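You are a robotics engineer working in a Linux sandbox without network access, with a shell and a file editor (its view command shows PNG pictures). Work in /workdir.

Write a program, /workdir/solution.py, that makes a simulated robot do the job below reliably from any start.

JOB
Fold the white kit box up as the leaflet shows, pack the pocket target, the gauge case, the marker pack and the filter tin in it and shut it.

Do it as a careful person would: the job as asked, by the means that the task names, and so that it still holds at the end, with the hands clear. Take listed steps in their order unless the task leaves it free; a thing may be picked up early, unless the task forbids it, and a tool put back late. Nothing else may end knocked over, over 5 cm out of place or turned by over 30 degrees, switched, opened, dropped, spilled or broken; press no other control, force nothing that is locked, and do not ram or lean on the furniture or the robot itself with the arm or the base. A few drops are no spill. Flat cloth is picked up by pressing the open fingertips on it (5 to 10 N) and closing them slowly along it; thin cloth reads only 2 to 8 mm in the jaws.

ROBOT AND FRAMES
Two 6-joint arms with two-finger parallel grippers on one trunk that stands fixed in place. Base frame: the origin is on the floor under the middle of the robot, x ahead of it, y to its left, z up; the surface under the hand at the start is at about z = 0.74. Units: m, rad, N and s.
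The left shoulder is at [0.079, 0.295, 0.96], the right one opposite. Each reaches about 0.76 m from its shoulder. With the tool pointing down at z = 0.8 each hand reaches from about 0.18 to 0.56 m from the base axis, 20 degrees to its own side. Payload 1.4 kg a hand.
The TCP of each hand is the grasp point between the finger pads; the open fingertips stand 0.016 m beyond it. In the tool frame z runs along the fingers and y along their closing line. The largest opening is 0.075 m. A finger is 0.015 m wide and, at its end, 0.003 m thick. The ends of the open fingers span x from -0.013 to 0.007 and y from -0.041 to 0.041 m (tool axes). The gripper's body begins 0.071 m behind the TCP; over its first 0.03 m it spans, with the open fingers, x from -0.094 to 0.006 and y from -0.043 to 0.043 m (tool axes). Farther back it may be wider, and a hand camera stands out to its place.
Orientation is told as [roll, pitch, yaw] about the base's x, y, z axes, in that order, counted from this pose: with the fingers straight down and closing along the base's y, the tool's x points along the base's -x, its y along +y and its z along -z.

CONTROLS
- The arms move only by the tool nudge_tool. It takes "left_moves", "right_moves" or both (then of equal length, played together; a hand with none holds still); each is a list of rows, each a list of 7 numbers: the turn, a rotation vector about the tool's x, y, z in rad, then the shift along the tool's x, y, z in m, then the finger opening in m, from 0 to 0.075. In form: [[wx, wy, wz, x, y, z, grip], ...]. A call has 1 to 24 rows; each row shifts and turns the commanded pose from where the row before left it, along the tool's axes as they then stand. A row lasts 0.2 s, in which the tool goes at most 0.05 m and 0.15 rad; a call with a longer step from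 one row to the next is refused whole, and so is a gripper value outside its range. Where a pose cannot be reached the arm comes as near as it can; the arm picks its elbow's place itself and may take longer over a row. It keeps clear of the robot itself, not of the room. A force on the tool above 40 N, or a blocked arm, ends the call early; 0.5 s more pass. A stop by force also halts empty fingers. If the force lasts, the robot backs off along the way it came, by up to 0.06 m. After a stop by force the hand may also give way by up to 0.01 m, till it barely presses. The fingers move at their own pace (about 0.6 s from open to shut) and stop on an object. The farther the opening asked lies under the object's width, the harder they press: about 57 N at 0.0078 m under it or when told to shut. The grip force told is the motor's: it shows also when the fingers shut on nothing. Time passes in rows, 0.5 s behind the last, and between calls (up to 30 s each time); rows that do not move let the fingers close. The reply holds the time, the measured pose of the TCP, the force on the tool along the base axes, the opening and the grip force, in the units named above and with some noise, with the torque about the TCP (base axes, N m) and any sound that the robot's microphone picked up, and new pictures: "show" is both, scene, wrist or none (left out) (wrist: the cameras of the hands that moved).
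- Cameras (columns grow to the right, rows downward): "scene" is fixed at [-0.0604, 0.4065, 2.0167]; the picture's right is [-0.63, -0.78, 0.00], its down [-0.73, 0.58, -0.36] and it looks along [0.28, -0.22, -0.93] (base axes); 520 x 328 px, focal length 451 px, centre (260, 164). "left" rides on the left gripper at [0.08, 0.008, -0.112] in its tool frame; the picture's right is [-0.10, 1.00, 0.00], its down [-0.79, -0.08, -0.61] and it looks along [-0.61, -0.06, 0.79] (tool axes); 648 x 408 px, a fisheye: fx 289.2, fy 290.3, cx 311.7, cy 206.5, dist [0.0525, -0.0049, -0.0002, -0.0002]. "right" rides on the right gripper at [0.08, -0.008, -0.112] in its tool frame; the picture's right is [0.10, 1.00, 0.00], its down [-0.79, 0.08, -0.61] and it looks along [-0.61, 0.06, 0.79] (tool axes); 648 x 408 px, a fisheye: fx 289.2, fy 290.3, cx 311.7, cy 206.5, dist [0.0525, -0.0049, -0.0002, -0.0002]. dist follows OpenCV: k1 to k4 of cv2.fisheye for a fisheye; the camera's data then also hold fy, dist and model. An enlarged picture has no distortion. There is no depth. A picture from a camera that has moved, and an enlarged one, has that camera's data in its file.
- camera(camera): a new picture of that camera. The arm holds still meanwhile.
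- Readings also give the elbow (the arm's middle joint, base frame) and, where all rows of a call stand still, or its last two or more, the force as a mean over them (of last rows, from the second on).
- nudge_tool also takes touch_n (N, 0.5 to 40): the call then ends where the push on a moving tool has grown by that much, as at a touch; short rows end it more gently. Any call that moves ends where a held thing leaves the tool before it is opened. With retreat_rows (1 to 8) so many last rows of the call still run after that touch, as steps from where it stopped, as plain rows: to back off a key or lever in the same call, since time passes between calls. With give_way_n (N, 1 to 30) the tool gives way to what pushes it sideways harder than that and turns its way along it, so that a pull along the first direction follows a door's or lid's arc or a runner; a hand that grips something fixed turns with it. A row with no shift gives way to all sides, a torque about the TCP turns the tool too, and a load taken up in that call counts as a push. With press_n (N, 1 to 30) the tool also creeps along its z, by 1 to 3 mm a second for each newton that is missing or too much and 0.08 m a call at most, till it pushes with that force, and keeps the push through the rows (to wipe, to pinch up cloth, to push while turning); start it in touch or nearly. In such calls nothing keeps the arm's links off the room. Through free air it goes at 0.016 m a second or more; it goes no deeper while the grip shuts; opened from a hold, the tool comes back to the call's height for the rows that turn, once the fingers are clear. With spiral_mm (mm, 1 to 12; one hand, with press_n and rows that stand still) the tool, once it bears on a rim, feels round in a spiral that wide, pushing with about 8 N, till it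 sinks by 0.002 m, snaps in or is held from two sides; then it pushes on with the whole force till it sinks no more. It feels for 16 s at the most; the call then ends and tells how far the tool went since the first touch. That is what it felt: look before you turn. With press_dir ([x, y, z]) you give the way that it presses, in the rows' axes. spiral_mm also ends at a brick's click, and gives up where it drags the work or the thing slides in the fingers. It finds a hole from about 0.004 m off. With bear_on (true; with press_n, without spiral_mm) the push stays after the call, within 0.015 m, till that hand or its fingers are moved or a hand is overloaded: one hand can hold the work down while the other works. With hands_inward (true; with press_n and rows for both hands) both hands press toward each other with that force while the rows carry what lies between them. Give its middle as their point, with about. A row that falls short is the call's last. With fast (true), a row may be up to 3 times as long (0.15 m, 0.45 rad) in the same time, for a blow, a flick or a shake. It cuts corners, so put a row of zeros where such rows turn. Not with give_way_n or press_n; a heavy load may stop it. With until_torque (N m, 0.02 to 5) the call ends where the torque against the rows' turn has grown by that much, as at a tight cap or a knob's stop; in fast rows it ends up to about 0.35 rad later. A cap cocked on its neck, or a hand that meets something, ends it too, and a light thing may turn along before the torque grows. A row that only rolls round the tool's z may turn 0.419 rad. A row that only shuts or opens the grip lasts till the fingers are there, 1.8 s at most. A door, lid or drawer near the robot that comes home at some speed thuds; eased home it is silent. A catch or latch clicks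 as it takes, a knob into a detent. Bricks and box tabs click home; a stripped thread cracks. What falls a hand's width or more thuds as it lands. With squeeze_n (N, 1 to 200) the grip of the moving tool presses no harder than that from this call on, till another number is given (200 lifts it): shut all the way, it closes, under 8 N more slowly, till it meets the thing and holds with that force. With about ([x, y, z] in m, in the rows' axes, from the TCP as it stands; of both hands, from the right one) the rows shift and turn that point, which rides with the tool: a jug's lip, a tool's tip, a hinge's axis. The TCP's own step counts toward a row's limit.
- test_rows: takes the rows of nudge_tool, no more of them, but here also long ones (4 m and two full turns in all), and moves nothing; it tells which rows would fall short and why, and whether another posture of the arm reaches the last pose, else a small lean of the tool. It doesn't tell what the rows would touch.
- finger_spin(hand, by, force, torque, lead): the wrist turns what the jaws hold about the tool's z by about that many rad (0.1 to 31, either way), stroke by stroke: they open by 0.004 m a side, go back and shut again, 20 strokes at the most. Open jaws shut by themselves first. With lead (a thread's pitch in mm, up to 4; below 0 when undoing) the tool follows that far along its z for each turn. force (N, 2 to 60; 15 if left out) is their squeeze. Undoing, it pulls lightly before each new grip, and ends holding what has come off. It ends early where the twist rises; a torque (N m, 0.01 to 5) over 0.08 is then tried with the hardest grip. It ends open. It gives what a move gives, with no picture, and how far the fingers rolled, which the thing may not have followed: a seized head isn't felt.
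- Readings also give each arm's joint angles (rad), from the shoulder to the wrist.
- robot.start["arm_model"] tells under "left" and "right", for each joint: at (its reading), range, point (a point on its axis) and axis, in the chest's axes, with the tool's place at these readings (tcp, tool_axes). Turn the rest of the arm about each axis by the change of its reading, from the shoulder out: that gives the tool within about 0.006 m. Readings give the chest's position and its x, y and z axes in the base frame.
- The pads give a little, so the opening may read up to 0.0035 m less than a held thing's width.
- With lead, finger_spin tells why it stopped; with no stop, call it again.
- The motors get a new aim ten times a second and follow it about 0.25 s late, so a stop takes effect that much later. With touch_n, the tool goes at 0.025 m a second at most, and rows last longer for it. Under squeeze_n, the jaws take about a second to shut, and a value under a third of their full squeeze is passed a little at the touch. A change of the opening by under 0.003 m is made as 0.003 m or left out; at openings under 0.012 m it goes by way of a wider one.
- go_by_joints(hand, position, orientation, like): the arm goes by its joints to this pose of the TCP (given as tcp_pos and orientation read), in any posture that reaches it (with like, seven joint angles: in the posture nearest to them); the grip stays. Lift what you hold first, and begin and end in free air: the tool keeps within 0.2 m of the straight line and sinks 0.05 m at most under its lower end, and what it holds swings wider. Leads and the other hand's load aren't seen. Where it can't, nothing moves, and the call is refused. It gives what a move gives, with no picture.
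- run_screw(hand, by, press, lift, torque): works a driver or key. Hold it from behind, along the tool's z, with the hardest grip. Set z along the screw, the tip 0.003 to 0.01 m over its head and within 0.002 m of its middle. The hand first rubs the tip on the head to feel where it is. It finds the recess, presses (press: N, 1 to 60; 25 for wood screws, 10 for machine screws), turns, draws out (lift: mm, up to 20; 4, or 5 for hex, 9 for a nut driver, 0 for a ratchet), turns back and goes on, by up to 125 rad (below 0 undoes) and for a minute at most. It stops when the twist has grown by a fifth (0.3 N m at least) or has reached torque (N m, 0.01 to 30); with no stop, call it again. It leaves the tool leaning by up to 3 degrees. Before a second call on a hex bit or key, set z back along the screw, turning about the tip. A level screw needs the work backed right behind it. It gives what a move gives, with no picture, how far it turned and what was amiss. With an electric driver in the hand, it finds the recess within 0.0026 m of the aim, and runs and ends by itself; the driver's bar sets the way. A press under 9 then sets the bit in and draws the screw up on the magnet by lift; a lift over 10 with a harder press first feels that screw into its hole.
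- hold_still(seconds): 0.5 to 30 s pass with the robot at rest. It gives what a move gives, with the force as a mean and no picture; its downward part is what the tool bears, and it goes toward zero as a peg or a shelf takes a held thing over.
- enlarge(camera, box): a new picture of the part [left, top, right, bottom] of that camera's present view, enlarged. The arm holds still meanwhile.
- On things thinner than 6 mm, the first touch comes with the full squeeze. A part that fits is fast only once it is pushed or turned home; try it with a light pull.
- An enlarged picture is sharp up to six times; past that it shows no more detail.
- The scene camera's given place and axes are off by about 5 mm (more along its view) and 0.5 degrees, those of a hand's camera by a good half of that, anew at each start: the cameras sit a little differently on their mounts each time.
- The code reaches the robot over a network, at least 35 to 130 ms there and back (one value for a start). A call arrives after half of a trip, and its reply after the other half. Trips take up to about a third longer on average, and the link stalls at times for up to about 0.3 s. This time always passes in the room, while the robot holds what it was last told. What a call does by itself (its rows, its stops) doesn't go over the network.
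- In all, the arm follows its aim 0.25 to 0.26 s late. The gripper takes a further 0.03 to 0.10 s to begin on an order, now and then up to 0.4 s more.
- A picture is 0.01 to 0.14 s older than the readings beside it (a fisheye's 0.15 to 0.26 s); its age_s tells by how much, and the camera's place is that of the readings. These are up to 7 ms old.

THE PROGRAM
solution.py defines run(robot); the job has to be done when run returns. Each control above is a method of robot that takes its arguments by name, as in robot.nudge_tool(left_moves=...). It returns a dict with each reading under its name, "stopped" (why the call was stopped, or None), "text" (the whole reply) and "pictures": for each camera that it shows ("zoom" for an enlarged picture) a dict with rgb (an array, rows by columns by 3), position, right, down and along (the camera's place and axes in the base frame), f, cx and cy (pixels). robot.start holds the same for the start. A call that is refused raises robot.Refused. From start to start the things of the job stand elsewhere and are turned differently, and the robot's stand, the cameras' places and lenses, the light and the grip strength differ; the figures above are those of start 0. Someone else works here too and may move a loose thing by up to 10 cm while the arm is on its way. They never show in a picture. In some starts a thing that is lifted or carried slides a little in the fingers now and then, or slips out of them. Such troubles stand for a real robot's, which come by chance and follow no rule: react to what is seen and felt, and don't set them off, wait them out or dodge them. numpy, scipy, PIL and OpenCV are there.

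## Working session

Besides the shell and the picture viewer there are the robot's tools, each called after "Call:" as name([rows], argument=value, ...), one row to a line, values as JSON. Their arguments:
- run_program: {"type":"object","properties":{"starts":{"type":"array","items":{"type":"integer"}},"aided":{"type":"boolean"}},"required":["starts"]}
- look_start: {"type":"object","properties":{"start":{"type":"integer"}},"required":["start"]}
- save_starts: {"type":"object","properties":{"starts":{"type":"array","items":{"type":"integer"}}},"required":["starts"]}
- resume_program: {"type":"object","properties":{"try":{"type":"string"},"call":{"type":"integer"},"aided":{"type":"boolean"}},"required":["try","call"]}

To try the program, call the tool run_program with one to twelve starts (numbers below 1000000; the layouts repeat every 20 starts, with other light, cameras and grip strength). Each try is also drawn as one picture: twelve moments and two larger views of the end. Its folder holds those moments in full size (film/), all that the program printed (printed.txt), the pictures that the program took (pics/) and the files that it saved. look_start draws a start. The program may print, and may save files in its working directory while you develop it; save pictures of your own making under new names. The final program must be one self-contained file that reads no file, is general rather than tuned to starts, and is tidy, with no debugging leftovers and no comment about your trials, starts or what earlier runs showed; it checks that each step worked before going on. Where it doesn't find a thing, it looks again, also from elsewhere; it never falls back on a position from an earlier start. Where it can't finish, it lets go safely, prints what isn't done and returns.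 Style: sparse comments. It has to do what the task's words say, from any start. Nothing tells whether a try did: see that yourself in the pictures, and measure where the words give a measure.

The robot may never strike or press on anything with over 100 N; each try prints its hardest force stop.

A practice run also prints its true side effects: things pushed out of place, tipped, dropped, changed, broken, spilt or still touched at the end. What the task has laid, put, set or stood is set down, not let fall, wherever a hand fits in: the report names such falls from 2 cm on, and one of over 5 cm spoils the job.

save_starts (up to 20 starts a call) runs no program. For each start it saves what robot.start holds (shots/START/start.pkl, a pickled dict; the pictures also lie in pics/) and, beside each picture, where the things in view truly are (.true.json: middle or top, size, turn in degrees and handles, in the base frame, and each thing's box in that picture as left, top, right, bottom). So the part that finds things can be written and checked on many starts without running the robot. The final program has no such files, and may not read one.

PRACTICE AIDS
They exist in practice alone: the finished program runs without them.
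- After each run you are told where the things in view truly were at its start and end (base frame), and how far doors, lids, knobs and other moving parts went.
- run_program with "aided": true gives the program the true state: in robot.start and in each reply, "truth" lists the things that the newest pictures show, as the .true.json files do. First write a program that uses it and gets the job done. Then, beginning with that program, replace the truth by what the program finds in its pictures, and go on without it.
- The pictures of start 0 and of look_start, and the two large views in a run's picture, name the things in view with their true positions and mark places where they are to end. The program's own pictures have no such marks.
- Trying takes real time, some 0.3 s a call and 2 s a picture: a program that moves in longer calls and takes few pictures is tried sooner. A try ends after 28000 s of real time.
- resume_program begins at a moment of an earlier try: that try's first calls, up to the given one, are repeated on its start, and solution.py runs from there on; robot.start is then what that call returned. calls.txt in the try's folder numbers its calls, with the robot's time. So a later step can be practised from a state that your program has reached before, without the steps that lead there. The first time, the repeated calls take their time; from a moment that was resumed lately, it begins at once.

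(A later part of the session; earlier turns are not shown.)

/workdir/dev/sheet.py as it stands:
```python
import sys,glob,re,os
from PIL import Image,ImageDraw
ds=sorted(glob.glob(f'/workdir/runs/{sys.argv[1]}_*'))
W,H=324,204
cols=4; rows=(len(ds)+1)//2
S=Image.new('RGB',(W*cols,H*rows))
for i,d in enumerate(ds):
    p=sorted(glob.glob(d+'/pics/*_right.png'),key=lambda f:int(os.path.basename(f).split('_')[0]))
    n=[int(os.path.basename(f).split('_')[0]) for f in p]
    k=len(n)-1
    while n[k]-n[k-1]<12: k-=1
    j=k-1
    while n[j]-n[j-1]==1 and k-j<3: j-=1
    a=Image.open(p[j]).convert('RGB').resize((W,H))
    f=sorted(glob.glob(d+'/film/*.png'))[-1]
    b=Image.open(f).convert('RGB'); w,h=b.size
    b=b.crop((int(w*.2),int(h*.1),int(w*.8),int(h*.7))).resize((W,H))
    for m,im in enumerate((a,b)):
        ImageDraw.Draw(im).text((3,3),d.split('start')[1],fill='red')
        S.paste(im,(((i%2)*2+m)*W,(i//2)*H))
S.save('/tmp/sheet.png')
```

Call:
run_program(starts=[270,271,272,273,274,275,276,277,278,279])

```text
start 270: the program ran to its end; ended at 1332 s after 518 calls; force stops 0; side effects: none; picture: runs/129_start270/film.png
truly, at the start (base frame, m): white kit box middle [0.439, 0.117, 0.741], turned 170.0 degrees; pocket target middle [0.393, -0.284, 0.752], turned -90.0 degrees; white kit box inside top [0.439, 0.115, 0.743], turned 170.0 degrees; gauge case middle [0.393, -0.36, 0.754], turned -90.0 degrees; marker pack middle [0.497, -0.284, 0.753], turned -90.0 degrees; filter tin middle [0.497, -0.36, 0.753], turned -90.0 degrees; white kit box right back ear middle [0.306, 0.029, 0.741], turned to 0.0 degrees (shut 90.0, open 0.0); white kit box right lid wing middle [0.296, -0.08, 0.741], turned to 0.0 degrees (shut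 90.0, open 0.0); white kit box right side middle [0.325, 0.137, 0.741], turned to 0.0 degrees (shut 90.0, open 0.0); white kit box back wall middle [0.419, 0.008, 0.741], turned to -0.0 degrees (shut 90.0, open 0.0); white kit box lid middle [0.401, -0.096, 0.741], turned to 0.0 degrees (shut 90.0, open 0.0); white kit box lid flap middle [0.383, -0.196, 0.741], turned to 0.0 degrees (shut 90.0, open 0.0); white kit box right front ear middle [0.346, 0.248, 0.741], turned to -0.0 degrees (shut 90.0, open 0.0); white kit box left back ear middle [0.533, -0.012, 0.741], turned to 0.0 degrees (shut 90.0, open 0.0); white kit box left lid wing middle [0.504, -0.118, 0.741], turned to 0.0 degrees (shut 90.0, open 0.0); white kit box front wall middle [0.459, 0.226, 0.741], turned to -0.0 degrees (shut 90.0, open 0.0)
truly, at the end (base frame, m): white kit box middle [0.394, 0.07, 0.741], turned -1.0 degrees; white kit box inside top [0.394, 0.072, 0.743], turned -1.0 degrees; kit goods tray middle [0.445, -0.322, 0.746], turned -90.0 degrees; white kit box wall top middle [0.392, -0.013, 0.79], turned to 81.0 degrees (shut 90.0, open 0.0); white kit box front wall middle [0.392, -0.017, 0.766], turned to 89.5 degrees (shut 90.0, open 0.0); white kit box inner wall middle [0.393, -0.009, 0.767], turned to 98.1 degrees (shut 90.0, open 0.0); white kit box lid flap middle [0.393, -0.005, 0.763], turned to 85.0 degrees (shut 90.0, open 0.0); white kit box left side middle [0.302, 0.071, 0.766], turned to 89.6 degrees (shut 90.0, open 0.0); white kit box left lid wing middle [0.307, 0.076, 0.767], turned to 91.6 degrees (shut 90.0, open 0.0); white kit box lid middle [0.394, 0.077, 0.786], turned to 94.7 degrees (shut 90.0, open 0.0); white kit box right lid wing middle [0.479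, 0.074, 0.768], turned to 94.8 degrees (shut 90.0, open 0.0); white kit box right side middle [0.485, 0.069, 0.766], turned to 90.2 degrees (shut 90.0, open 0.0); white kit box left back ear middle [0.33, 0.154, 0.766], turned to 89.8 degrees (shut 90.0, open 0.0)
truly, parts that move: white kit box right back ear turns from 90 (shut) to 0 (open) degrees: 0 at the start, -44.5 to 155.2 on the way, 89.5 at the end; white kit box right lid wing turns from 90 (shut) to 0 (open) degrees: 0 at the start, 0 to 170.1 on the way, 94.8 at the end; white kit box right side turns from 90 (shut) to 0 (open) degrees: 0 at the start, 0 to 153.5 on the way, 90.2 at the end; white kit box back wall turns from 90 (shut) to 0 (open) degrees: -0 at the start, -0.8 to 90.5 on the way, 87.7 at the end; white kit box lid turns from 90 (shut) to 0 (open) degrees: 0 at the start, -0.5 to 94.7 on the way, 94.7 at the end; white kit box lid flap turns from 90 (shut) to 0 (open) degrees: 0 at the start, -0.1 to 127.2 on the way, 85 at the end; white kit box right front ear turns from 90 (shut) to 0 (open) degrees: -0 at the start, -44.1 to 155.3 on the way, 89.6 at the end; white kit box left back ear turns from 90 (shut) to 0 (open) degrees: 0 at the start, -18.9 to 154.9 on the way, 89.8 at the end

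start 271: the program ran to its end; ended at 1382 s after 537 calls; force stops 2, the hardest at 40 N; side effects: none; picture: runs/129_start271/film.png
truly, at the start (base frame, m): white kit box middle [0.432, 0.195, 0.741], turned 169.0 degrees; pocket target middle [0.393, -0.234, 0.752], turned -90.0 degrees; white kit box inside top [0.432, 0.193, 0.743], turned 169.0 degrees; gauge case middle [0.393, -0.31, 0.754], turned -90.0 degrees; marker pack middle [0.497, -0.234, 0.753], turned -90.0 degrees; filter tin middle [0.497, -0.31, 0.753], turned -90.0 degrees; white kit box right back ear middle [0.298, 0.108, 0.741], turned to 0.0 degrees (shut 90.0, open 0.0); white kit box back wall middle [0.411, 0.086, 0.741], turned to -0.0 degrees (shut 90.0, open 0.0); white kit box right lid wing middle [0.287, -0.001, 0.741], turned to 0.0 degrees (shut 90.0, open 0.0); white kit box right side middle [0.319, 0.217, 0.741], turned to 0.0 degrees (shut 90.0, open 0.0); kit goods tray middle [0.445, -0.272, 0.746], turned -90.0 degrees; white kit box lid flap middle [0.372, -0.117, 0.741], turned to 0.0 degrees (shut 90.0, open 0.0); white kit box lid middle [0.391, -0.018, 0.741], turned to 0.0 degrees (shut 90.0, open 0.0); white kit box left back ear middle [0.525, 0.065, 0.741], turned to 0.0 degrees (shut 90.0, open 0.0); white kit box right front ear middle [0.34, 0.327, 0.741], turned to -0.0 degrees (shut 90.0, open 0.0); white kit box left lid wing middle [0.495, -0.041, 0.741], turned to 0.0 degrees (shut 90.0, open 0.0)
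truly, at the end (base frame, m): white kit box middle [0.378, 0.067, 0.741], turned -1.0 degrees; white kit box inside top [0.378, 0.069, 0.743], turned -1.0 degrees; kit goods tray middle [0.445, -0.272, 0.746], turned -90.0 degrees; white kit box wall top middle [0.377, -0.016, 0.79], turned to 87.4 degrees (shut 90.0, open 0.0); white kit box front wall middle [0.377, -0.02, 0.766], turned to 89.4 degrees (shut 90.0, open 0.0); white kit box inner wall middle [0.377, -0.013, 0.766], turned to 91.8 degrees (shut 90.0, open 0.0); white kit box lid flap middle [0.377, -0.008, 0.763], turned to 84.9 degrees (shut 90.0, open 0.0); white kit box left side middle [0.287, 0.068, 0.766], turned to 89.6 degrees (shut 90.0, open 0.0); white kit box left lid wing middle [0.293, 0.073, 0.767], turned to 94.1 degrees (shut 90.0, open 0.0); white kit box lid middle [0.378, 0.074, 0.786], turned to 94.8 degrees (shut 90.0, open 0.0); white kit box right side middle [0.47, 0.066, 0.766], turned to 89.9 degrees (shut 90.0, open 0.0); white kit box right lid wing middle [0.464, 0.071, 0.767], turned to 93.7 degrees (shut 90.0, open 0.0); white kit box left back ear middle [0.314, 0.151, 0.766], turned to 89.7 degrees (shut 90.0, open 0.0)
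truly, parts that move: white kit box right back ear turns from 90 (shut) to 0 (open) degrees: 0 at the start, -55.3 to 155.2 on the way, 89.6 at the end; white kit box back wall turns from 90 (shut) to 0 (open) degrees: -0 at the start, -0.8 to 90.5 on the way, 87.6 at the end; white kit box right lid wing turns from 90 (shut) to 0 (open) degrees: 0 at the start, 0 to 168.6 on the way, 93.7 at the end; white kit box right side turns from 90 (shut) to 0 (open) degrees: 0 at the start, 0 to 156.9 on the way, 89.9 at the end; white kit box lid flap turns from 90 (shut) to 0 (open) degrees: 0 at the start, -0.1 to 128 on the way, 84.9 at the end; white kit box lid turns from 90 (shut) to 0 (open) degrees: 0 at the start, -0.3 to 94.8 on the way, 94.8 at the end; white kit box left back ear turns from 90 (shut) to 0 (open) degrees: 0 at the start, -75.3 to 154.5 on the way, 89.7 at the end; white kit box right front ear turns from 90 (shut) to 0 (open) degrees: -0 at the start, -55 to 155.1 on the way, 89.6 at the end

start 272: the program ran to its end; ended at 1255 s after 497 calls; force stops 0; side effects: none; picture: runs/129_start272/film.png
truly, at the start (base frame, m): white kit box middle [0.35, 0.171, 0.741], turned 173.0 degrees; pocket target middle [0.293, -0.234, 0.752], turned -90.0 degrees; white kit box inside top [0.35, 0.169, 0.743], turned 173.0 degrees; gauge case middle [0.293, -0.31, 0.754], turned -90.0 degrees; marker pack middle [0.397, -0.234, 0.753], turned -90.0 degrees; filter tin middle [0.397, -0.31, 0.753], turned -90.0 degrees; kit goods tray middle [0.345, -0.272, 0.746], turned -90.0 degrees; white kit box lid flap middle [0.313, -0.144, 0.741], turned to 0.0 degrees (shut 90.0, open 0.0); white kit box right back ear middle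 [0.222, 0.075, 0.741], turned to 0.0 degrees (shut 90.0, open 0.0); white kit box back wall middle [0.337, 0.061, 0.741], turned to -0.0 degrees (shut 90.0, open 0.0); white kit box right lid wing middle [0.219, -0.035, 0.741], turned to 0.0 degrees (shut 90.0, open 0.0); white kit box lid middle [0.325, -0.044, 0.741], turned to 0.0 degrees (shut 90.0, open 0.0); white kit box right side middle [0.235, 0.184, 0.741], turned to 0.0 degrees (shut 90.0, open 0.0); white kit box left lid wing middle [0.429, -0.06, 0.741], turned to 0.0 degrees (shut 90.0, open 0.0); white kit box left back ear middle [0.452, 0.048, 0.741], turned to 0.0 degrees (shut 90.0, open 0.0); white kit box left side middle [0.465, 0.157, 0.741], turned to 0.0 degrees (shut 90.0, open 0.0)
truly, at the end (base frame, m): white kit box middle [0.393, 0.082, 0.741], turned -1.0 degrees; pocket target middle [0.353, 0.118, 0.751], turned -1.0 degrees; white kit box inside top [0.393, 0.084, 0.743], turned -1.0 degrees; kit goods tray middle [0.345, -0.272, 0.746], turned -90.0 degrees; white kit box wall top middle [0.392, -0.002, 0.79], turned to 85.9 degrees (shut 90.0, open 0.0); white kit box front wall middle [0.392, -0.005, 0.766], turned to 89.4 degrees (shut 90.0, open 0.0); white kit box inner wall middle [0.392, 0.002, 0.766], turned to 93.2 degrees (shut 90.0, open 0.0); white kit box lid flap middle [0.392, 0.007, 0.764], turned to 85.1 degrees (shut 90.0, open 0.0); white kit box left side middle [0.302, 0.083, 0.766], turned to 90.0 degrees (shut 90.0, open 0.0); white kit box left lid wing middle [0.307, 0.088, 0.768], turned to 93.0 degrees (shut 90.0, open 0.0); white kit box lid middle [0.393, 0.089, 0.786], turned to 94.6 degrees (shut 90.0, open 0.0); white kit box right lid wing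 middle [0.478, 0.086, 0.768], turned to 96.7 degrees (shut 90.0, open 0.0); white kit box right side middle [0.484, 0.081, 0.766], turned to 90.3 degrees (shut 90.0, open 0.0); white kit box left back ear middle [0.33, 0.166, 0.765], turned to 89.5 degrees (shut 90.0, open 0.0); white kit box back wall middle [0.394, 0.17, 0.766], turned to 87.5 degrees (shut 90.0, open 0.0)
truly, parts that move: white kit box lid flap turns from 90 (shut) to 0 (open) degrees: 0 at the start, -0.1 to 128.1 on the way, 85.1 at the end; white kit box right back ear turns from 90 (shut) to 0 (open) degrees: 0 at the start, -48.9 to 154.9 on the way, 89.6 at the end; white kit box back wall turns from 90 (shut) to 0 (open) degrees: -0 at the start, -0.9 to 90.5 on the way, 87.5 at the end; white kit box right lid wing turns from 90 (shut) to 0 (open) degrees: 0 at the start, 0 to 172 on the way, 96.7 at the end; white kit box lid turns from 90 (shut) to 0 (open) degrees: 0 at the start, -0.6 to 94.8 on the way, 94.6 at the end; white kit box right side turns from 90 (shut) to 0 (open) degrees: 0 at the start, 0 to 154.8 on the way, 90.3 at the end; white kit box left lid wing turns from 90 (shut) to 0 (open) degrees: 0 at the start, 0 to 169.6 on the way, 93 at the end; white kit box left back ear turns from 90 (shut) to 0 (open) degrees: 0 at the start, -76.1 to 155.2 on the way, 89.5 at the end

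start 273: the program ran to its end; ended at 1227 s after 483 calls; force stops 1, the hardest at 40 N; side effects: none; picture: runs/129_start273/film.png
truly, at the start (base frame, m): white kit box middle [0.402, 0.173, 0.741], turned 176.0 degrees; pocket target middle [0.343, -0.234, 0.752], turned -90.0 degrees; white kit box inside top [0.402, 0.171, 0.743], turned 176.0 degrees; gauge case middle [0.343, -0.31, 0.754], turned -90.0 degrees; marker pack middle [0.447, -0.234, 0.753], turned -90.0 degrees; filter tin middle [0.447, -0.31, 0.753], turned -90.0 degrees; white kit box right back ear middle [0.278, 0.072, 0.741], turned to 0.0 degrees (shut 90.0, open 0.0); white kit box back wall middle [0.393, 0.062, 0.741], turned to -0.0 degrees (shut 90.0, open 0.0); white kit box right side middle [0.287, 0.182, 0.741], turned to 0.0 degrees (shut 90.0, open 0.0); white kit box right lid wing middle [0.28, -0.038, 0.741], turned to 0.0 degrees (shut 90.0, open 0.0); white kit box lid middle [0.385, -0.043, 0.741], turned to 0.0 degrees (shut 90.0, open 0.0); kit goods tray middle [0.395, -0.272, 0.746], turned -90.0 degrees; white kit box left back ear middle [0.509, 0.054, 0.741], turned to 0.0 degrees (shut 90.0, open 0.0); white kit box lid flap middle [0.377, -0.144, 0.741], turned to 0.0 degrees (shut 90.0, open 0.0); white kit box left lid wing middle [0.49, -0.054, 0.741], turned to 0.0 degrees (shut 90.0, open 0.0); white kit box left side middle [0.517, 0.164, 0.741], turned to 0.0 degrees (shut 90.0, open 0.0)
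truly, at the end (base frame, m): white kit box middle [0.403, 0.06, 0.741], turned -1.0 degrees; pocket target middle [0.36, 0.099, 0.751], turned -92.0 degrees; white kit box inside top [0.403, 0.062, 0.743], turned -1.0 degrees; kit goods tray middle [0.395, -0.272, 0.746], turned -90.0 degrees; white kit box wall top middle [0.401, -0.023, 0.79], turned to 82.6 degrees (shut 90.0, open 0.0); white kit box front wall middle [0.4, -0.027, 0.766], turned to 89.4 degrees (shut 90.0, open 0.0); white kit box inner wall middle [0.401, -0.019, 0.767], turned to 96.4 degrees (shut 90.0, open 0.0); white kit box lid flap middle [0.401, -0.015, 0.764], turned to 85.2 degrees (shut 90.0, open 0.0); white kit box left side middle [0.311, 0.063, 0.766], turned to 89.6 degrees (shut 90.0, open 0.0); white kit box left lid wing middle [0.317, 0.067, 0.768], turned to 92.9 degrees (shut 90.0, open 0.0); white kit box lid middle [0.403, 0.067, 0.787], turned to 94.5 degrees (shut 90.0, open 0.0); white kit box right lid wing middle [0.488, 0.063, 0.768], turned to 95.8 degrees (shut 90.0, open 0.0); white kit box right side middle [0.494, 0.058, 0.766], turned to 89.7 degrees (shut 90.0, open 0.0); white kit box left back ear middle [0.34, 0.145, 0.766], turned to 89.9 degrees (shut 90.0, open 0.0)
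truly, parts that move: white kit box right back ear turns from 90 (shut) to 0 (open) degrees: 0 at the start, -31.2 to 154.8 on the way, 89.5 at the end; white kit box back wall turns from 90 (shut) to 0 (open) degrees: -0 at the start, -1 to 90.5 on the way, 90.5 at the end; white kit box right side turns from 90 (shut) to 0 (open) degrees: 0 at the start, 0 to 149 on the way, 89.7 at the end; white kit box right lid wing turns from 90 (shut) to 0 (open) degrees: 0 at the start, 0 to 171.1 on the way, 95.8 at the end; white kit box lid turns from 90 (shut) to 0 (open) degrees: 0 at the start, -0.4 to 94.8 on the way, 94.5 at the end; white kit box left back ear turns from 90 (shut) to 0 (open) degrees: 0 at the start, -75.2 to 155.2 on the way, 89.9 at the end; white kit box lid flap turns from 90 (shut) to 0 (open) degrees: 0 at the start, -0.1 to 127.9 on the way, 85.2 at the end; white kit box left lid wing turns from 90 (shut) to 0 (open) degrees: 0 at the start, 0 to 170.3 on the way, 92.9 at the end

start 274: the program ran to its end; ended at 1304 s after 524 calls; force stops 1, the hardest at 40 N; side effects: none; picture: runs/129_start274/film.png
truly, at the start (base frame, m): white kit box middle [0.406, 0.166, 0.741], turned 173.0 degrees; pocket target middle [0.343, -0.234, 0.752], turned -90.0 degrees; white kit box inside top [0.405, 0.165, 0.743], turned 173.0 degrees; gauge case middle [0.343, -0.31, 0.754], turned -90.0 degrees; marker pack middle [0.447, -0.234, 0.753], turned -90.0 degrees; filter tin middle [0.447, -0.31, 0.753], turned -90.0 degrees; white kit box right back ear middle [0.278, 0.071, 0.741], turned to 0.0 degrees (shut 90.0, open 0.0); white kit box right lid wing middle [0.275, -0.039, 0.741], turned to 0.0 degrees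 (shut 90.0, open 0.0); white kit box back wall middle [0.393, 0.056, 0.741], turned to -0.0 degrees (shut 90.0, open 0.0); white kit box lid middle [0.38, -0.048, 0.741], turned to 0.0 degrees (shut 90.0, open 0.0); white kit box right side middle [0.291, 0.18, 0.741], turned to 0.0 degrees (shut 90.0, open 0.0); kit goods tray middle [0.395, -0.272, 0.746], turned -90.0 degrees; white kit box lid flap middle [0.368, -0.149, 0.741], turned to 0.0 degrees (shut 90.0, open 0.0); white kit box left back ear middle [0.507, 0.044, 0.741], turned to 0.0 degrees (shut 90.0, open 0.0); white kit box left lid wing middle [0.485, -0.064, 0.741], turned to 0.0 degrees (shut 90.0, open 0.0); white kit box right front ear middle [0.304, 0.292, 0.741], turned to -0.0 degrees (shut 90.0, open 0.0)
truly, at the end (base frame, m): white kit box middle [0.369, 0.055, 0.741], turned -1.0 degrees; pocket target middle [0.329, 0.085, 0.751], turned -89.0 degrees; white kit box inside top [0.369, 0.056, 0.743], turned -1.0 degrees; marker pack middle [0.323, 0.027, 0.752], turned -92.0 degrees; kit goods tray middle [0.395, -0.272, 0.746], turned -90.0 degrees; white kit box wall top middle [0.368, -0.029, 0.79], turned to 83.7 degrees (shut 90.0, open 0.0); white kit box front wall middle [0.368, -0.032, 0.766], turned to 89.4 degrees (shut 90.0, open 0.0); white kit box inner wall middle [0.368, -0.025, 0.767], turned to 95.4 degrees (shut 90.0, open 0.0); white kit box lid flap middle [0.368, -0.021, 0.764], turned to 85.1 degrees (shut 90.0, open 0.0); white kit box left side middle [0.278, 0.056, 0.766], turned to 89.6 degrees (shut 90.0, open 0.0); white kit box left lid wing middle [0.283, 0.06, 0.768], turned to 91.0 degrees (shut 90.0, open 0.0); white kit box lid middle [0.369,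 0.062, 0.786], turned to 94.6 degrees (shut 90.0, open 0.0); white kit box right lid wing middle [0.454, 0.058, 0.768], turned to 97.7 degrees (shut 90.0, open 0.0); white kit box right side middle [0.461, 0.053, 0.766], turned to 89.9 degrees (shut 90.0, open 0.0); white kit box left back ear middle [0.306, 0.139, 0.766], turned to 89.9 degrees (shut 90.0, open 0.0)
truly, parts that move: white kit box right back ear turns from 90 (shut) to 0 (open) degrees: 0 at the start, -29.9 to 155 on the way, 89.5 at the end; white kit box right lid wing turns from 90 (shut) to 0 (open) degrees: 0 at the start, 0 to 172 on the way, 97.7 at the end; white kit box back wall turns from 90 (shut) to 0 (open) degrees: -0 at the start, -1.4 to 90.5 on the way, 90.5 at the end; white kit box lid turns from 90 (shut) to 0 (open) degrees: 0 at the start, -0.4 to 94.8 on the way, 94.6 at the end; white kit box right side turns from 90 (shut) to 0 (open) degrees: 0 at the start, 0 to 148.7 on the way, 89.9 at the end; white kit box lid flap turns from 90 (shut) to 0 (open) degrees: 0 at the start, -0.1 to 127.9 on the way, 85.1 at the end; white kit box left back ear turns from 90 (shut) to 0 (open) degrees: 0 at the start, -76.1 to 155.5 on the way, 89.9 at the end; white kit box left lid wing turns from 90 (shut) to 0 (open) degrees: 0 at the start, 0 to 164.4 on the way, 91 at the end

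start 275: the program ran to its end; ended at 1356 s after 544 calls; force stops 2, the hardest at 40 N; side effects: none; picture: runs/129_start275/film.png
truly, at the start (base frame, m): white kit box middle [0.436, 0.157, 0.741], turned 168.0 degrees; pocket target middle [0.393, -0.234, 0.752], turned -90.0 degrees; white kit box inside top [0.436, 0.156, 0.743], turned 168.0 degrees; gauge case middle [0.393, -0.31, 0.754], turned -90.0 degrees; marker pack middle [0.497, -0.234, 0.753], turned -90.0 degrees; filter tin middle [0.497, -0.31, 0.753], turned -90.0 degrees; white kit box right lid wing middle [0.288, -0.036, 0.741], turned to 0.0 degrees (shut 90.0, open 0.0); white kit box right back ear middle [0.301, 0.073, 0.741], turned to 0.0 degrees (shut 90.0, open 0.0); kit goods tray middle [0.445, -0.272, 0.746], turned -90.0 degrees; white kit box lid flap middle [0.371, -0.153, 0.741], turned to 0.0 degrees (shut 90.0, open 0.0); white kit box lid middle [0.392, -0.054, 0.741], turned to 0.0 degrees (shut 90.0, open 0.0); white kit box back wall middle [0.413, 0.049, 0.741], turned to -0.0 degrees (shut 90.0, open 0.0); white kit box right side middle [0.323, 0.181, 0.741], turned to 0.0 degrees (shut 90.0, open 0.0); white kit box left lid wing middle [0.495, -0.079, 0.741], turned to 0.0 degrees (shut 90.0, open 0.0); white kit box left back ear middle [0.527, 0.026, 0.741], turned to 0.0 degrees (shut 90.0, open 0.0); white kit box right front ear middle [0.346, 0.291, 0.741], turned to -0.0 degrees (shut 90.0, open 0.0)
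truly, at the end (base frame, m): white kit box middle [0.373, 0.057, 0.741], turned -2.0 degrees; white kit box inside top [0.373, 0.059, 0.743], turned -2.0 degrees; kit goods tray middle [0.445, -0.272, 0.746], turned -90.0 degrees; white kit box wall top middle [0.37, -0.027, 0.79], turned to 88.2 degrees (shut 90.0, open 0.0); white kit box front wall middle [0.37, -0.03, 0.766], turned to 89.4 degrees (shut 90.0, open 0.0); white kit box inner wall middle [0.37, -0.023, 0.766], turned to 91.0 degrees (shut 90.0, open 0.0); white kit box lid flap middle [0.37, -0.018, 0.764], turned to 85.2 degrees (shut 90.0, open 0.0); white kit box left side middle [0.281, 0.06, 0.766], turned to 89.6 degrees (shut 90.0, open 0.0); white kit box left lid wing middle [0.286, 0.064, 0.768], turned to 92.5 degrees (shut 90.0, open 0.0); white kit box lid middle [0.373, 0.064, 0.787], turned to 94.5 degrees (shut 90.0, open 0.0); white kit box right lid wing middle [0.458, 0.059, 0.768], turned to 95.8 degrees (shut 90.0, open 0.0); white kit box right side middle [0.464, 0.054, 0.766], turned to 90.1 degrees (shut 90.0, open 0.0); white kit box left back ear middle [0.31, 0.142, 0.766], turned to 89.5 degrees (shut 90.0, open 0.0)
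truly, parts that move: white kit box right lid wing turns from 90 (shut) to 0 (open) degrees: 0 at the start, 0 to 171.8 on the way, 95.8 at the end; white kit box right back ear turns from 90 (shut) to 0 (open) degrees: 0 at the start, -54 to 154.9 on the way, 89.6 at the end; white kit box lid flap turns from 90 (shut) to 0 (open) degrees: 0 at the start, -0.1 to 127.9 on the way, 85.2 at the end; white kit box lid turns from 90 (shut) to 0 (open) degrees: 0 at the start, -0.7 to 94.6 on the way, 94.5 at the end; white kit box back wall turns from 90 (shut) to 0 (open) degrees: -0 at the start, -1.2 to 90.5 on the way, 87.5 at the end; white kit box right side turns from 90 (shut) to 0 (open) degrees: 0 at the start, 0 to 156.5 on the way, 90.1 at the end; white kit box left lid wing turns from 90 (shut) to 0 (open) degrees: 0 at the start, 0 to 167.7 on the way, 92.5 at the end; white kit box left back ear turns from 90 (shut) to 0 (open) degrees: 0 at the start, -72.7 to 153.7 on the way, 89.5 at the end

start 276: the program ran to its end; ended at 1217 s after 477 calls; force stops 1, the hardest at 40 N; side effects: none; picture: runs/129_start276/film.png
truly, at the start (base frame, m): white kit box middle [0.455, 0.169, 0.741], turned 169.0 degrees; pocket target middle [0.343, -0.234, 0.752], turned -90.0 degrees; white kit box inside top [0.455, 0.168, 0.743], turned 169.0 degrees; gauge case middle [0.343, -0.31, 0.754], turned -90.0 degrees; marker pack middle [0.447, -0.234, 0.753], turned -90.0 degrees; filter tin middle [0.447, -0.31, 0.753], turned -90.0 degrees; white kit box right lid wing middle [0.309, -0.025, 0.741], turned to 0.0 degrees (shut 90.0, open 0.0); white kit box right back ear middle [0.321, 0.084, 0.741], turned to 0.0 degrees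 (shut 90.0, open 0.0); white kit box lid middle [0.413, -0.043, 0.741], turned to 0.0 degrees (shut 90.0, open 0.0); kit goods tray middle [0.395, -0.272, 0.746], turned -90.0 degrees; white kit box back wall middle [0.434, 0.061, 0.741], turned to -0.0 degrees (shut 90.0, open 0.0); white kit box right side middle [0.342, 0.192, 0.741], turned to 0.0 degrees (shut 90.0, open 0.0); white kit box lid flap middle [0.393, -0.142, 0.741], turned to 0.0 degrees (shut 90.0, open 0.0); white kit box left lid wing middle [0.516, -0.067, 0.741], turned to 0.0 degrees (shut 90.0, open 0.0); white kit box left back ear middle [0.547, 0.039, 0.741], turned to 0.0 degrees (shut 90.0, open 0.0); white kit box right front ear middle [0.364, 0.302, 0.741], turned to -0.0 degrees (shut 90.0, open 0.0)
truly, at the end (base frame, m): white kit box middle [0.386, 0.062, 0.741], turned -4.0 degrees; white kit box inside top [0.386, 0.064, 0.743], turned -4.0 degrees; kit goods tray middle [0.395, -0.272, 0.746], turned -90.0 degrees; white kit box wall top middle [0.381, -0.021, 0.79], turned to 80.4 degrees (shut 90.0, open 0.0); white kit box front wall middle [0.38, -0.024, 0.766], turned to 89.5 degrees (shut 90.0, open 0.0); white kit box inner wall middle [0.381, -0.017, 0.767], turned to 98.6 degrees (shut 90.0, open 0.0); white kit box lid flap middle [0.381, -0.013, 0.764], turned to 85.3 degrees (shut 90.0, open 0.0); white kit box left side middle [0.294, 0.068, 0.766], turned to 89.6 degrees (shut 90.0, open 0.0); white kit box left lid wing middle [0.3, 0.072, 0.768], turned to 92.7 degrees (shut 90.0, open 0.0); white kit box lid middle [0.386, 0.069, 0.787], turned to 94.4 degrees (shut 90.0, open 0.0); white kit box right lid wing middle [0.471, 0.061, 0.768], turned to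 94.7 degrees (shut 90.0, open 0.0); white kit box right side middle [0.477, 0.057, 0.766], turned to 89.7 degrees (shut 90.0, open 0.0); white kit box left back ear middle [0.327, 0.15, 0.766], turned to 89.7 degrees (shut 90.0, open 0.0)
truly, parts that move: white kit box right lid wing turns from 90 (shut) to 0 (open) degrees: 0 at the start, 0 to 170.2 on the way, 94.7 at the end; white kit box right back ear turns from 90 (shut) to 0 (open) degrees: 0 at the start, -30.7 to 154.7 on the way, 89.5 at the end; white kit box lid turns from 90 (shut) to 0 (open) degrees: 0 at the start, -0.5 to 94.8 on the way, 94.4 at the end; white kit box back wall turns from 90 (shut) to 0 (open) degrees: -0 at the start, -1.1 to 90.5 on the way, 90.5 at the end; white kit box right side turns from 90 (shut) to 0 (open) degrees: 0 at the start, 0 to 148.9 on the way, 89.7 at the end; white kit box lid flap turns from 90 (shut) to 0 (open) degrees: 0 at the start, -0.1 to 124.3 on the way, 85.3 at the end; white kit box left lid wing turns from 90 (shut) to 0 (open) degrees: 0 at the start, 0 to 167.7 on the way, 92.7 at the end; white kit box left back ear turns from 90 (shut) to 0 (open) degrees: 0 at the start, -77 to 155.3 on the way, 89.7 at the end

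start 277: the program ran to its end; ended at 1193 s after 463 calls; force stops 0; side effects: none; picture: runs/129_start277/film.png
truly, at the start (base frame, m): white kit box middle [0.394, 0.13, 0.741], turned -162.0 degrees; pocket target middle [0.343, -0.284, 0.752], turned -90.0 degrees; white kit box inside top [0.394, 0.128, 0.743], turned -162.0 degrees; gauge case middle [0.343, -0.36, 0.754], turned -90.0 degrees; marker pack middle [0.447, -0.284, 0.753], turned -90.0 degrees; filter tin middle [0.447, -0.36, 0.753], turned -90.0 degrees; white kit box right side middle [0.284, 0.094, 0.741], turned to 0.0 degrees (shut 90.0, open 0.0); white kit box right back ear middle [0.319, -0.011, 0.741], turned to 0.0 degrees (shut 90.0, open 0.0); kit goods tray middle [0.395, -0.322, 0.746], turned -90.0 degrees; white kit box back wall middle [0.428, 0.025, 0.741], turned to -0.0 degrees (shut 90.0, open 0.0); white kit box right front ear middle [0.249, 0.2, 0.741], turned to -0.0 degrees (shut 90.0, open 0.0); white kit box right lid wing middle [0.362, -0.112, 0.741], turned to 0.0 degrees (shut 90.0, open 0.0); white kit box front wall middle [0.359, 0.235, 0.741], turned to -0.0 degrees (shut 90.0, open 0.0); white kit box lid flap middle [0.493, -0.172, 0.741], turned to 0.0 degrees (shut 90.0, open 0.0); white kit box lid middle [0.461, -0.076, 0.741], turned to 0.0 degrees (shut 90.0, open 0.0); white kit box wall top middle [0.351, 0.261, 0.741], turned to -0.0 degrees (shut 90.0, open 0.0)
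truly, at the end (base frame, m): white kit box middle [0.399, 0.061, 0.741], turned 0.0 degrees; white kit box inside top [0.399, 0.063, 0.743], turned 0.0 degrees; kit goods tray middle [0.395, -0.322, 0.746], turned -90.0 degrees; white kit box wall top middle [0.399, -0.022, 0.79], turned to 81.2 degrees (shut 90.0, open 0.0); white kit box front wall middle [0.399, -0.025, 0.766], turned to 89.5 degrees (shut 90.0, open 0.0); white kit box inner wall middle [0.399, -0.018, 0.767], turned to 97.9 degrees (shut 90.0, open 0.0); white kit box lid flap middle [0.399, -0.014, 0.763], turned to 85.0 degrees (shut 90.0, open 0.0); white kit box left side middle [0.308, 0.061, 0.766], turned to 89.6 degrees (shut 90.0, open 0.0); white kit box left lid wing middle [0.313, 0.066, 0.767], turned to 90.8 degrees (shut 90.0, open 0.0); white kit box lid middle [0.399, 0.068, 0.786], turned to 94.8 degrees (shut 90.0, open 0.0); white kit box right lid wing middle [0.484, 0.066, 0.768], turned to 96.9 degrees (shut 90.0, open 0.0); white kit box right side middle [0.491, 0.061, 0.766], turned to 90.1 degrees (shut 90.0, open 0.0); white kit box left back ear middle [0.335, 0.145, 0.766], turned to 89.7 degrees (shut 90.0, open 0.0)
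truly, parts that move: white kit box right side turns from 90 (shut) to 0 (open) degrees: 0 at the start, 0 to 152.9 on the way, 90.1 at the end; white kit box right back ear turns from 90 (shut) to 0 (open) degrees: 0 at the start, -42.4 to 155.1 on the way, 89.5 at the end; white kit box back wall turns from 90 (shut) to 0 (open) degrees: -0 at the start, -1.3 to 90.5 on the way, 90.5 at the end; white kit box right front ear turns from 90 (shut) to 0 (open) degrees: -0 at the start, -42 to 155.1 on the way, 89.6 at the end; white kit box right lid wing turns from 90 (shut) to 0 (open) degrees: 0 at the start, 0 to 172 on the way, 96.9 at the end; white kit box front wall turns from 90 (shut) to 0 (open) degrees: -0 at the start, -0.3 to 90.7 on the way, 89.5 at the end; white kit box lid flap turns from 90 (shut) to 0 (open) degrees: 0 at the start, -0.1 to 127.8 on the way, 85 at the end; white kit box lid turns from 90 (shut) to 0 (open) degrees: 0 at the start, -0.5 to 94.8 on the way, 94.8 at the end

start 278: the program ran to its end; ended at 1132 s after 446 calls; force stops 0; side effects: none; picture: runs/129_start278/film.png
truly, at the start (base frame, m): white kit box middle [0.349, 0.226, 0.741], turned 177.0 degrees; pocket target middle [0.293, -0.184, 0.752], turned -90.0 degrees; white kit box inside top [0.349, 0.225, 0.743], turned 177.0 degrees; gauge case middle [0.293, -0.26, 0.754], turned -90.0 degrees; marker pack middle [0.397, -0.184, 0.753], turned -90.0 degrees; filter tin middle [0.397, -0.26, 0.753], turned -90.0 degrees; kit goods tray middle [0.345, -0.222, 0.746], turned -90.0 degrees; white kit box right lid wing middle [0.232, 0.013, 0.741], turned to 0.0 degrees (shut 90.0, open 0.0); white kit box lid flap middle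 [0.332, -0.091, 0.741], turned to 0.0 degrees (shut 90.0, open 0.0); white kit box right back ear middle [0.228, 0.122, 0.741], turned to 0.0 degrees (shut 90.0, open 0.0); white kit box lid middle [0.338, 0.01, 0.741], turned to 0.0 degrees (shut 90.0, open 0.0); white kit box back wall middle [0.343, 0.116, 0.741], turned to -0.0 degrees (shut 90.0, open 0.0); white kit box right side middle [0.233, 0.232, 0.741], turned to 0.0 degrees (shut 90.0, open 0.0); white kit box left lid wing middle [0.443, 0.002, 0.741], turned to 0.0 degrees (shut 90.0, open 0.0); white kit box left back ear middle [0.458, 0.11, 0.741], turned to 0.0 degrees (shut 90.0, open 0.0); white kit box left side middle [0.464, 0.22, 0.741], turned to 0.0 degrees (shut 90.0, open 0.0)
truly, at the end (base frame, m): white kit box middle [0.39, 0.057, 0.741], turned -2.0 degrees; pocket target middle [0.353, 0.093, 0.751], turned -92.0 degrees; white kit box inside top [0.39, 0.059, 0.743], turned -2.0 degrees; gauge case middle [0.431, 0.091, 0.753], turned -2.0 degrees; marker pack middle [0.343, 0.031, 0.752], turned -90.0 degrees; kit goods tray middle [0.345, -0.222, 0.746], turned -90.0 degrees; white kit box wall top middle [0.387, -0.026, 0.79], turned to 80.8 degrees (shut 90.0, open 0.0); white kit box front wall middle [0.387, -0.029, 0.766], turned to 89.5 degrees (shut 90.0, open 0.0); white kit box inner wall middle [0.387, -0.022, 0.767], turned to 98.2 degrees (shut 90.0, open 0.0); white kit box lid flap middle [0.387, -0.018, 0.764], turned to 85.2 degrees (shut 90.0, open 0.0); white kit box left side middle [0.298, 0.06, 0.766], turned to 89.6 degrees (shut 90.0, open 0.0); white kit box left lid wing middle [0.304, 0.065, 0.768], turned to 92.9 degrees (shut 90.0, open 0.0);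 white kit box lid middle [0.39, 0.064, 0.786], turned to 94.6 degrees (shut 90.0, open 0.0); white kit box right lid wing middle [0.474, 0.059, 0.768], turned to 97.4 degrees (shut 90.0, open 0.0); white kit box right side middle [0.481, 0.054, 0.766], turned to 89.8 degrees (shut 90.0, open 0.0); white kit box left back ear middle [0.328, 0.143, 0.766], turned to 89.8 degrees (shut 90.0, open 0.0)
truly, parts that move: white kit box right lid wing turns from 90 (shut) to 0 (open) degrees: 0 at the start, 0 to 172 on the way, 97.4 at the end; white kit box lid flap turns from 90 (shut) to 0 (open) degrees: 0 at the start, -0.1 to 128.3 on the way, 85.2 at the end; white kit box right back ear turns from 90 (shut) to 0 (open) degrees: 0 at the start, -16.8 to 154.9 on the way, 89.5 at the end; white kit box lid turns from 90 (shut) to 0 (open) degrees: 0 at the start, -0.4 to 94.8 on the way, 94.6 at the end; white kit box back wall turns from 90 (shut) to 0 (open) degrees: -0 at the start, -1.1 to 90.5 on the way, 87.5 at the end; white kit box right side turns from 90 (shut) to 0 (open) degrees: 0 at the start, 0 to 143.7 on the way, 89.8 at the end; white kit box left lid wing turns from 90 (shut) to 0 (open) degrees: 0 at the start, 0 to 168.7 on the way, 92.9 at the end; white kit box left back ear turns from 90 (shut) to 0 (open) degrees: 0 at the start, -77.3 to 155.4 on the way, 89.8 at the end

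start 279: the program ran to its end; ended at 1276 s after 504 calls; force stops 0; side effects: none; picture: runs/129_start279/film.png
truly, at the start (base frame, m): white kit box middle [0.409, 0.13, 0.741], turned 169.0 degrees; pocket target middle [0.293, -0.284, 0.752], turned -90.0 degrees; white kit box inside top [0.409, 0.128, 0.743], turned 169.0 degrees; gauge case middle [0.293, -0.36, 0.754], turned -90.0 degrees; marker pack middle [0.397, -0.284, 0.753], turned -90.0 degrees; filter tin middle [0.397, -0.36, 0.753], turned -90.0 degrees; white kit box right back ear middle [0.276, 0.043, 0.741], turned to 0.0 degrees (shut 90.0, open 0.0); white kit box right lid wing middle [0.265, -0.066, 0.741], turned to 0.0 degrees (shut 90.0, open 0.0); white kit box back wall middle [0.389, 0.021, 0.741], turned to -0.0 degrees (shut 90.0, open 0.0); white kit box lid middle [0.37, -0.083, 0.741], turned to 0.0 degrees (shut 90.0, open 0.0); white kit box right side middle [0.296, 0.151, 0.741], turned to 0.0 degrees (shut 90.0, open 0.0); kit goods tray middle [0.345, -0.322, 0.746], turned -90.0 degrees; white kit box lid flap middle [0.351, -0.182, 0.741], turned to 0.0 degrees (shut 90.0, open 0.0); white kit box left back ear middle [0.503, 0.0, 0.741], turned to 0.0 degrees (shut 90.0, open 0.0); white kit box left lid wing middle [0.473, -0.105, 0.741], turned to 0.0 degrees (shut 90.0, open 0.0); white kit box right front ear middle [0.316, 0.262, 0.741], turned to -0.0 degrees (shut 90.0, open 0.0)
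truly, at the end (base frame, m): white kit box middle [0.392, 0.073, 0.741], turned 1.0 degrees; white kit box inside top [0.392, 0.075, 0.743], turned 1.0 degrees; kit goods tray middle [0.345, -0.322, 0.746], turned -90.0 degrees; white kit box wall top middle [0.392, -0.011, 0.79], turned to 83.2 degrees (shut 90.0, open 0.0); white kit box front wall middle [0.392, -0.014, 0.766], turned to 89.4 degrees (shut 90.0, open 0.0); white kit box inner wall middle [0.392, -0.007, 0.767], turned to 95.9 degrees (shut 90.0, open 0.0); white kit box lid flap middle [0.392, -0.002, 0.763], turned to 85.0 degrees (shut 90.0, open 0.0); white kit box left side middle [0.3, 0.072, 0.766], turned to 89.6 degrees (shut 90.0, open 0.0); white kit box left lid wing middle [0.306, 0.077, 0.767], turned to 93.9 degrees (shut 90.0, open 0.0); white kit box lid middle [0.392, 0.08, 0.786], turned to 94.8 degrees (shut 90.0, open 0.0); white kit box right lid wing middle [0.477, 0.078, 0.768], turned to 95.1 degrees (shut 90.0, open 0.0); white kit box right side middle [0.483, 0.074, 0.766], turned to 90.2 degrees (shut 90.0, open 0.0); kit box leaflet middle [0.669, -0.055, 0.873], turned -94.0 degrees; white kit box left back ear middle [0.326, 0.156, 0.766], turned to 89.7 degrees (shut 90.0, open 0.0)
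truly, parts that move: white kit box right back ear turns from 90 (shut) to 0 (open) degrees: 0 at the start, -78.8 to 155.2 on the way, 89.5 at the end; white kit box right lid wing turns from 90 (shut) to 0 (open) degrees: 0 at the start, 0 to 170.5 on the way, 95.1 at the end; white kit box back wall turns from 90 (shut) to 0 (open) degrees: -0 at the start, -1 to 90.5 on the way, 87.6 at the end; white kit box lid turns from 90 (shut) to 0 (open) degrees: 0 at the start, -0.8 to 94.8 on the way, 94.8 at the end; white kit box right side turns from 90 (shut) to 0 (open) degrees: 0 at the start, 0 to 163 on the way, 90.2 at the end; white kit box lid flap turns from 90 (shut) to 0 (open) degrees: 0 at the start, -0.1 to 128.4 on the way, 85 at the end; white kit box left back ear turns from 90 (shut) to 0 (open) degrees: 0 at the start, -17.5 to 152.9 on the way, 89.7 at the end; white kit box left lid wing turns from 90 (shut) to 0 (open) degrees: 0 at the start, 0 to 166.1 on the way, 93.9 at the end
```

```bash
cd /workdir/runs; for r in 129_*; do echo "== $r [$(cat $r/printed.txt | tr '\n' ' ' | cut -c1-200)]"; done; head -3 129_start270/calls.txt | cut -c1-300; cd ../dev; python3 sheet.py 129
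```

```text
== 129_start270 []
== 129_start271 []
== 129_start272 []
== 129_start273 []
== 129_start274 []
== 129_start275 []
== 129_start276 []
== 129_start277 []
== 129_start278 []
== 129_start279 []
1 0.8 s go_by_joints
2 3.6 s nudge_tool
3 5.6 s nudge_tool
```

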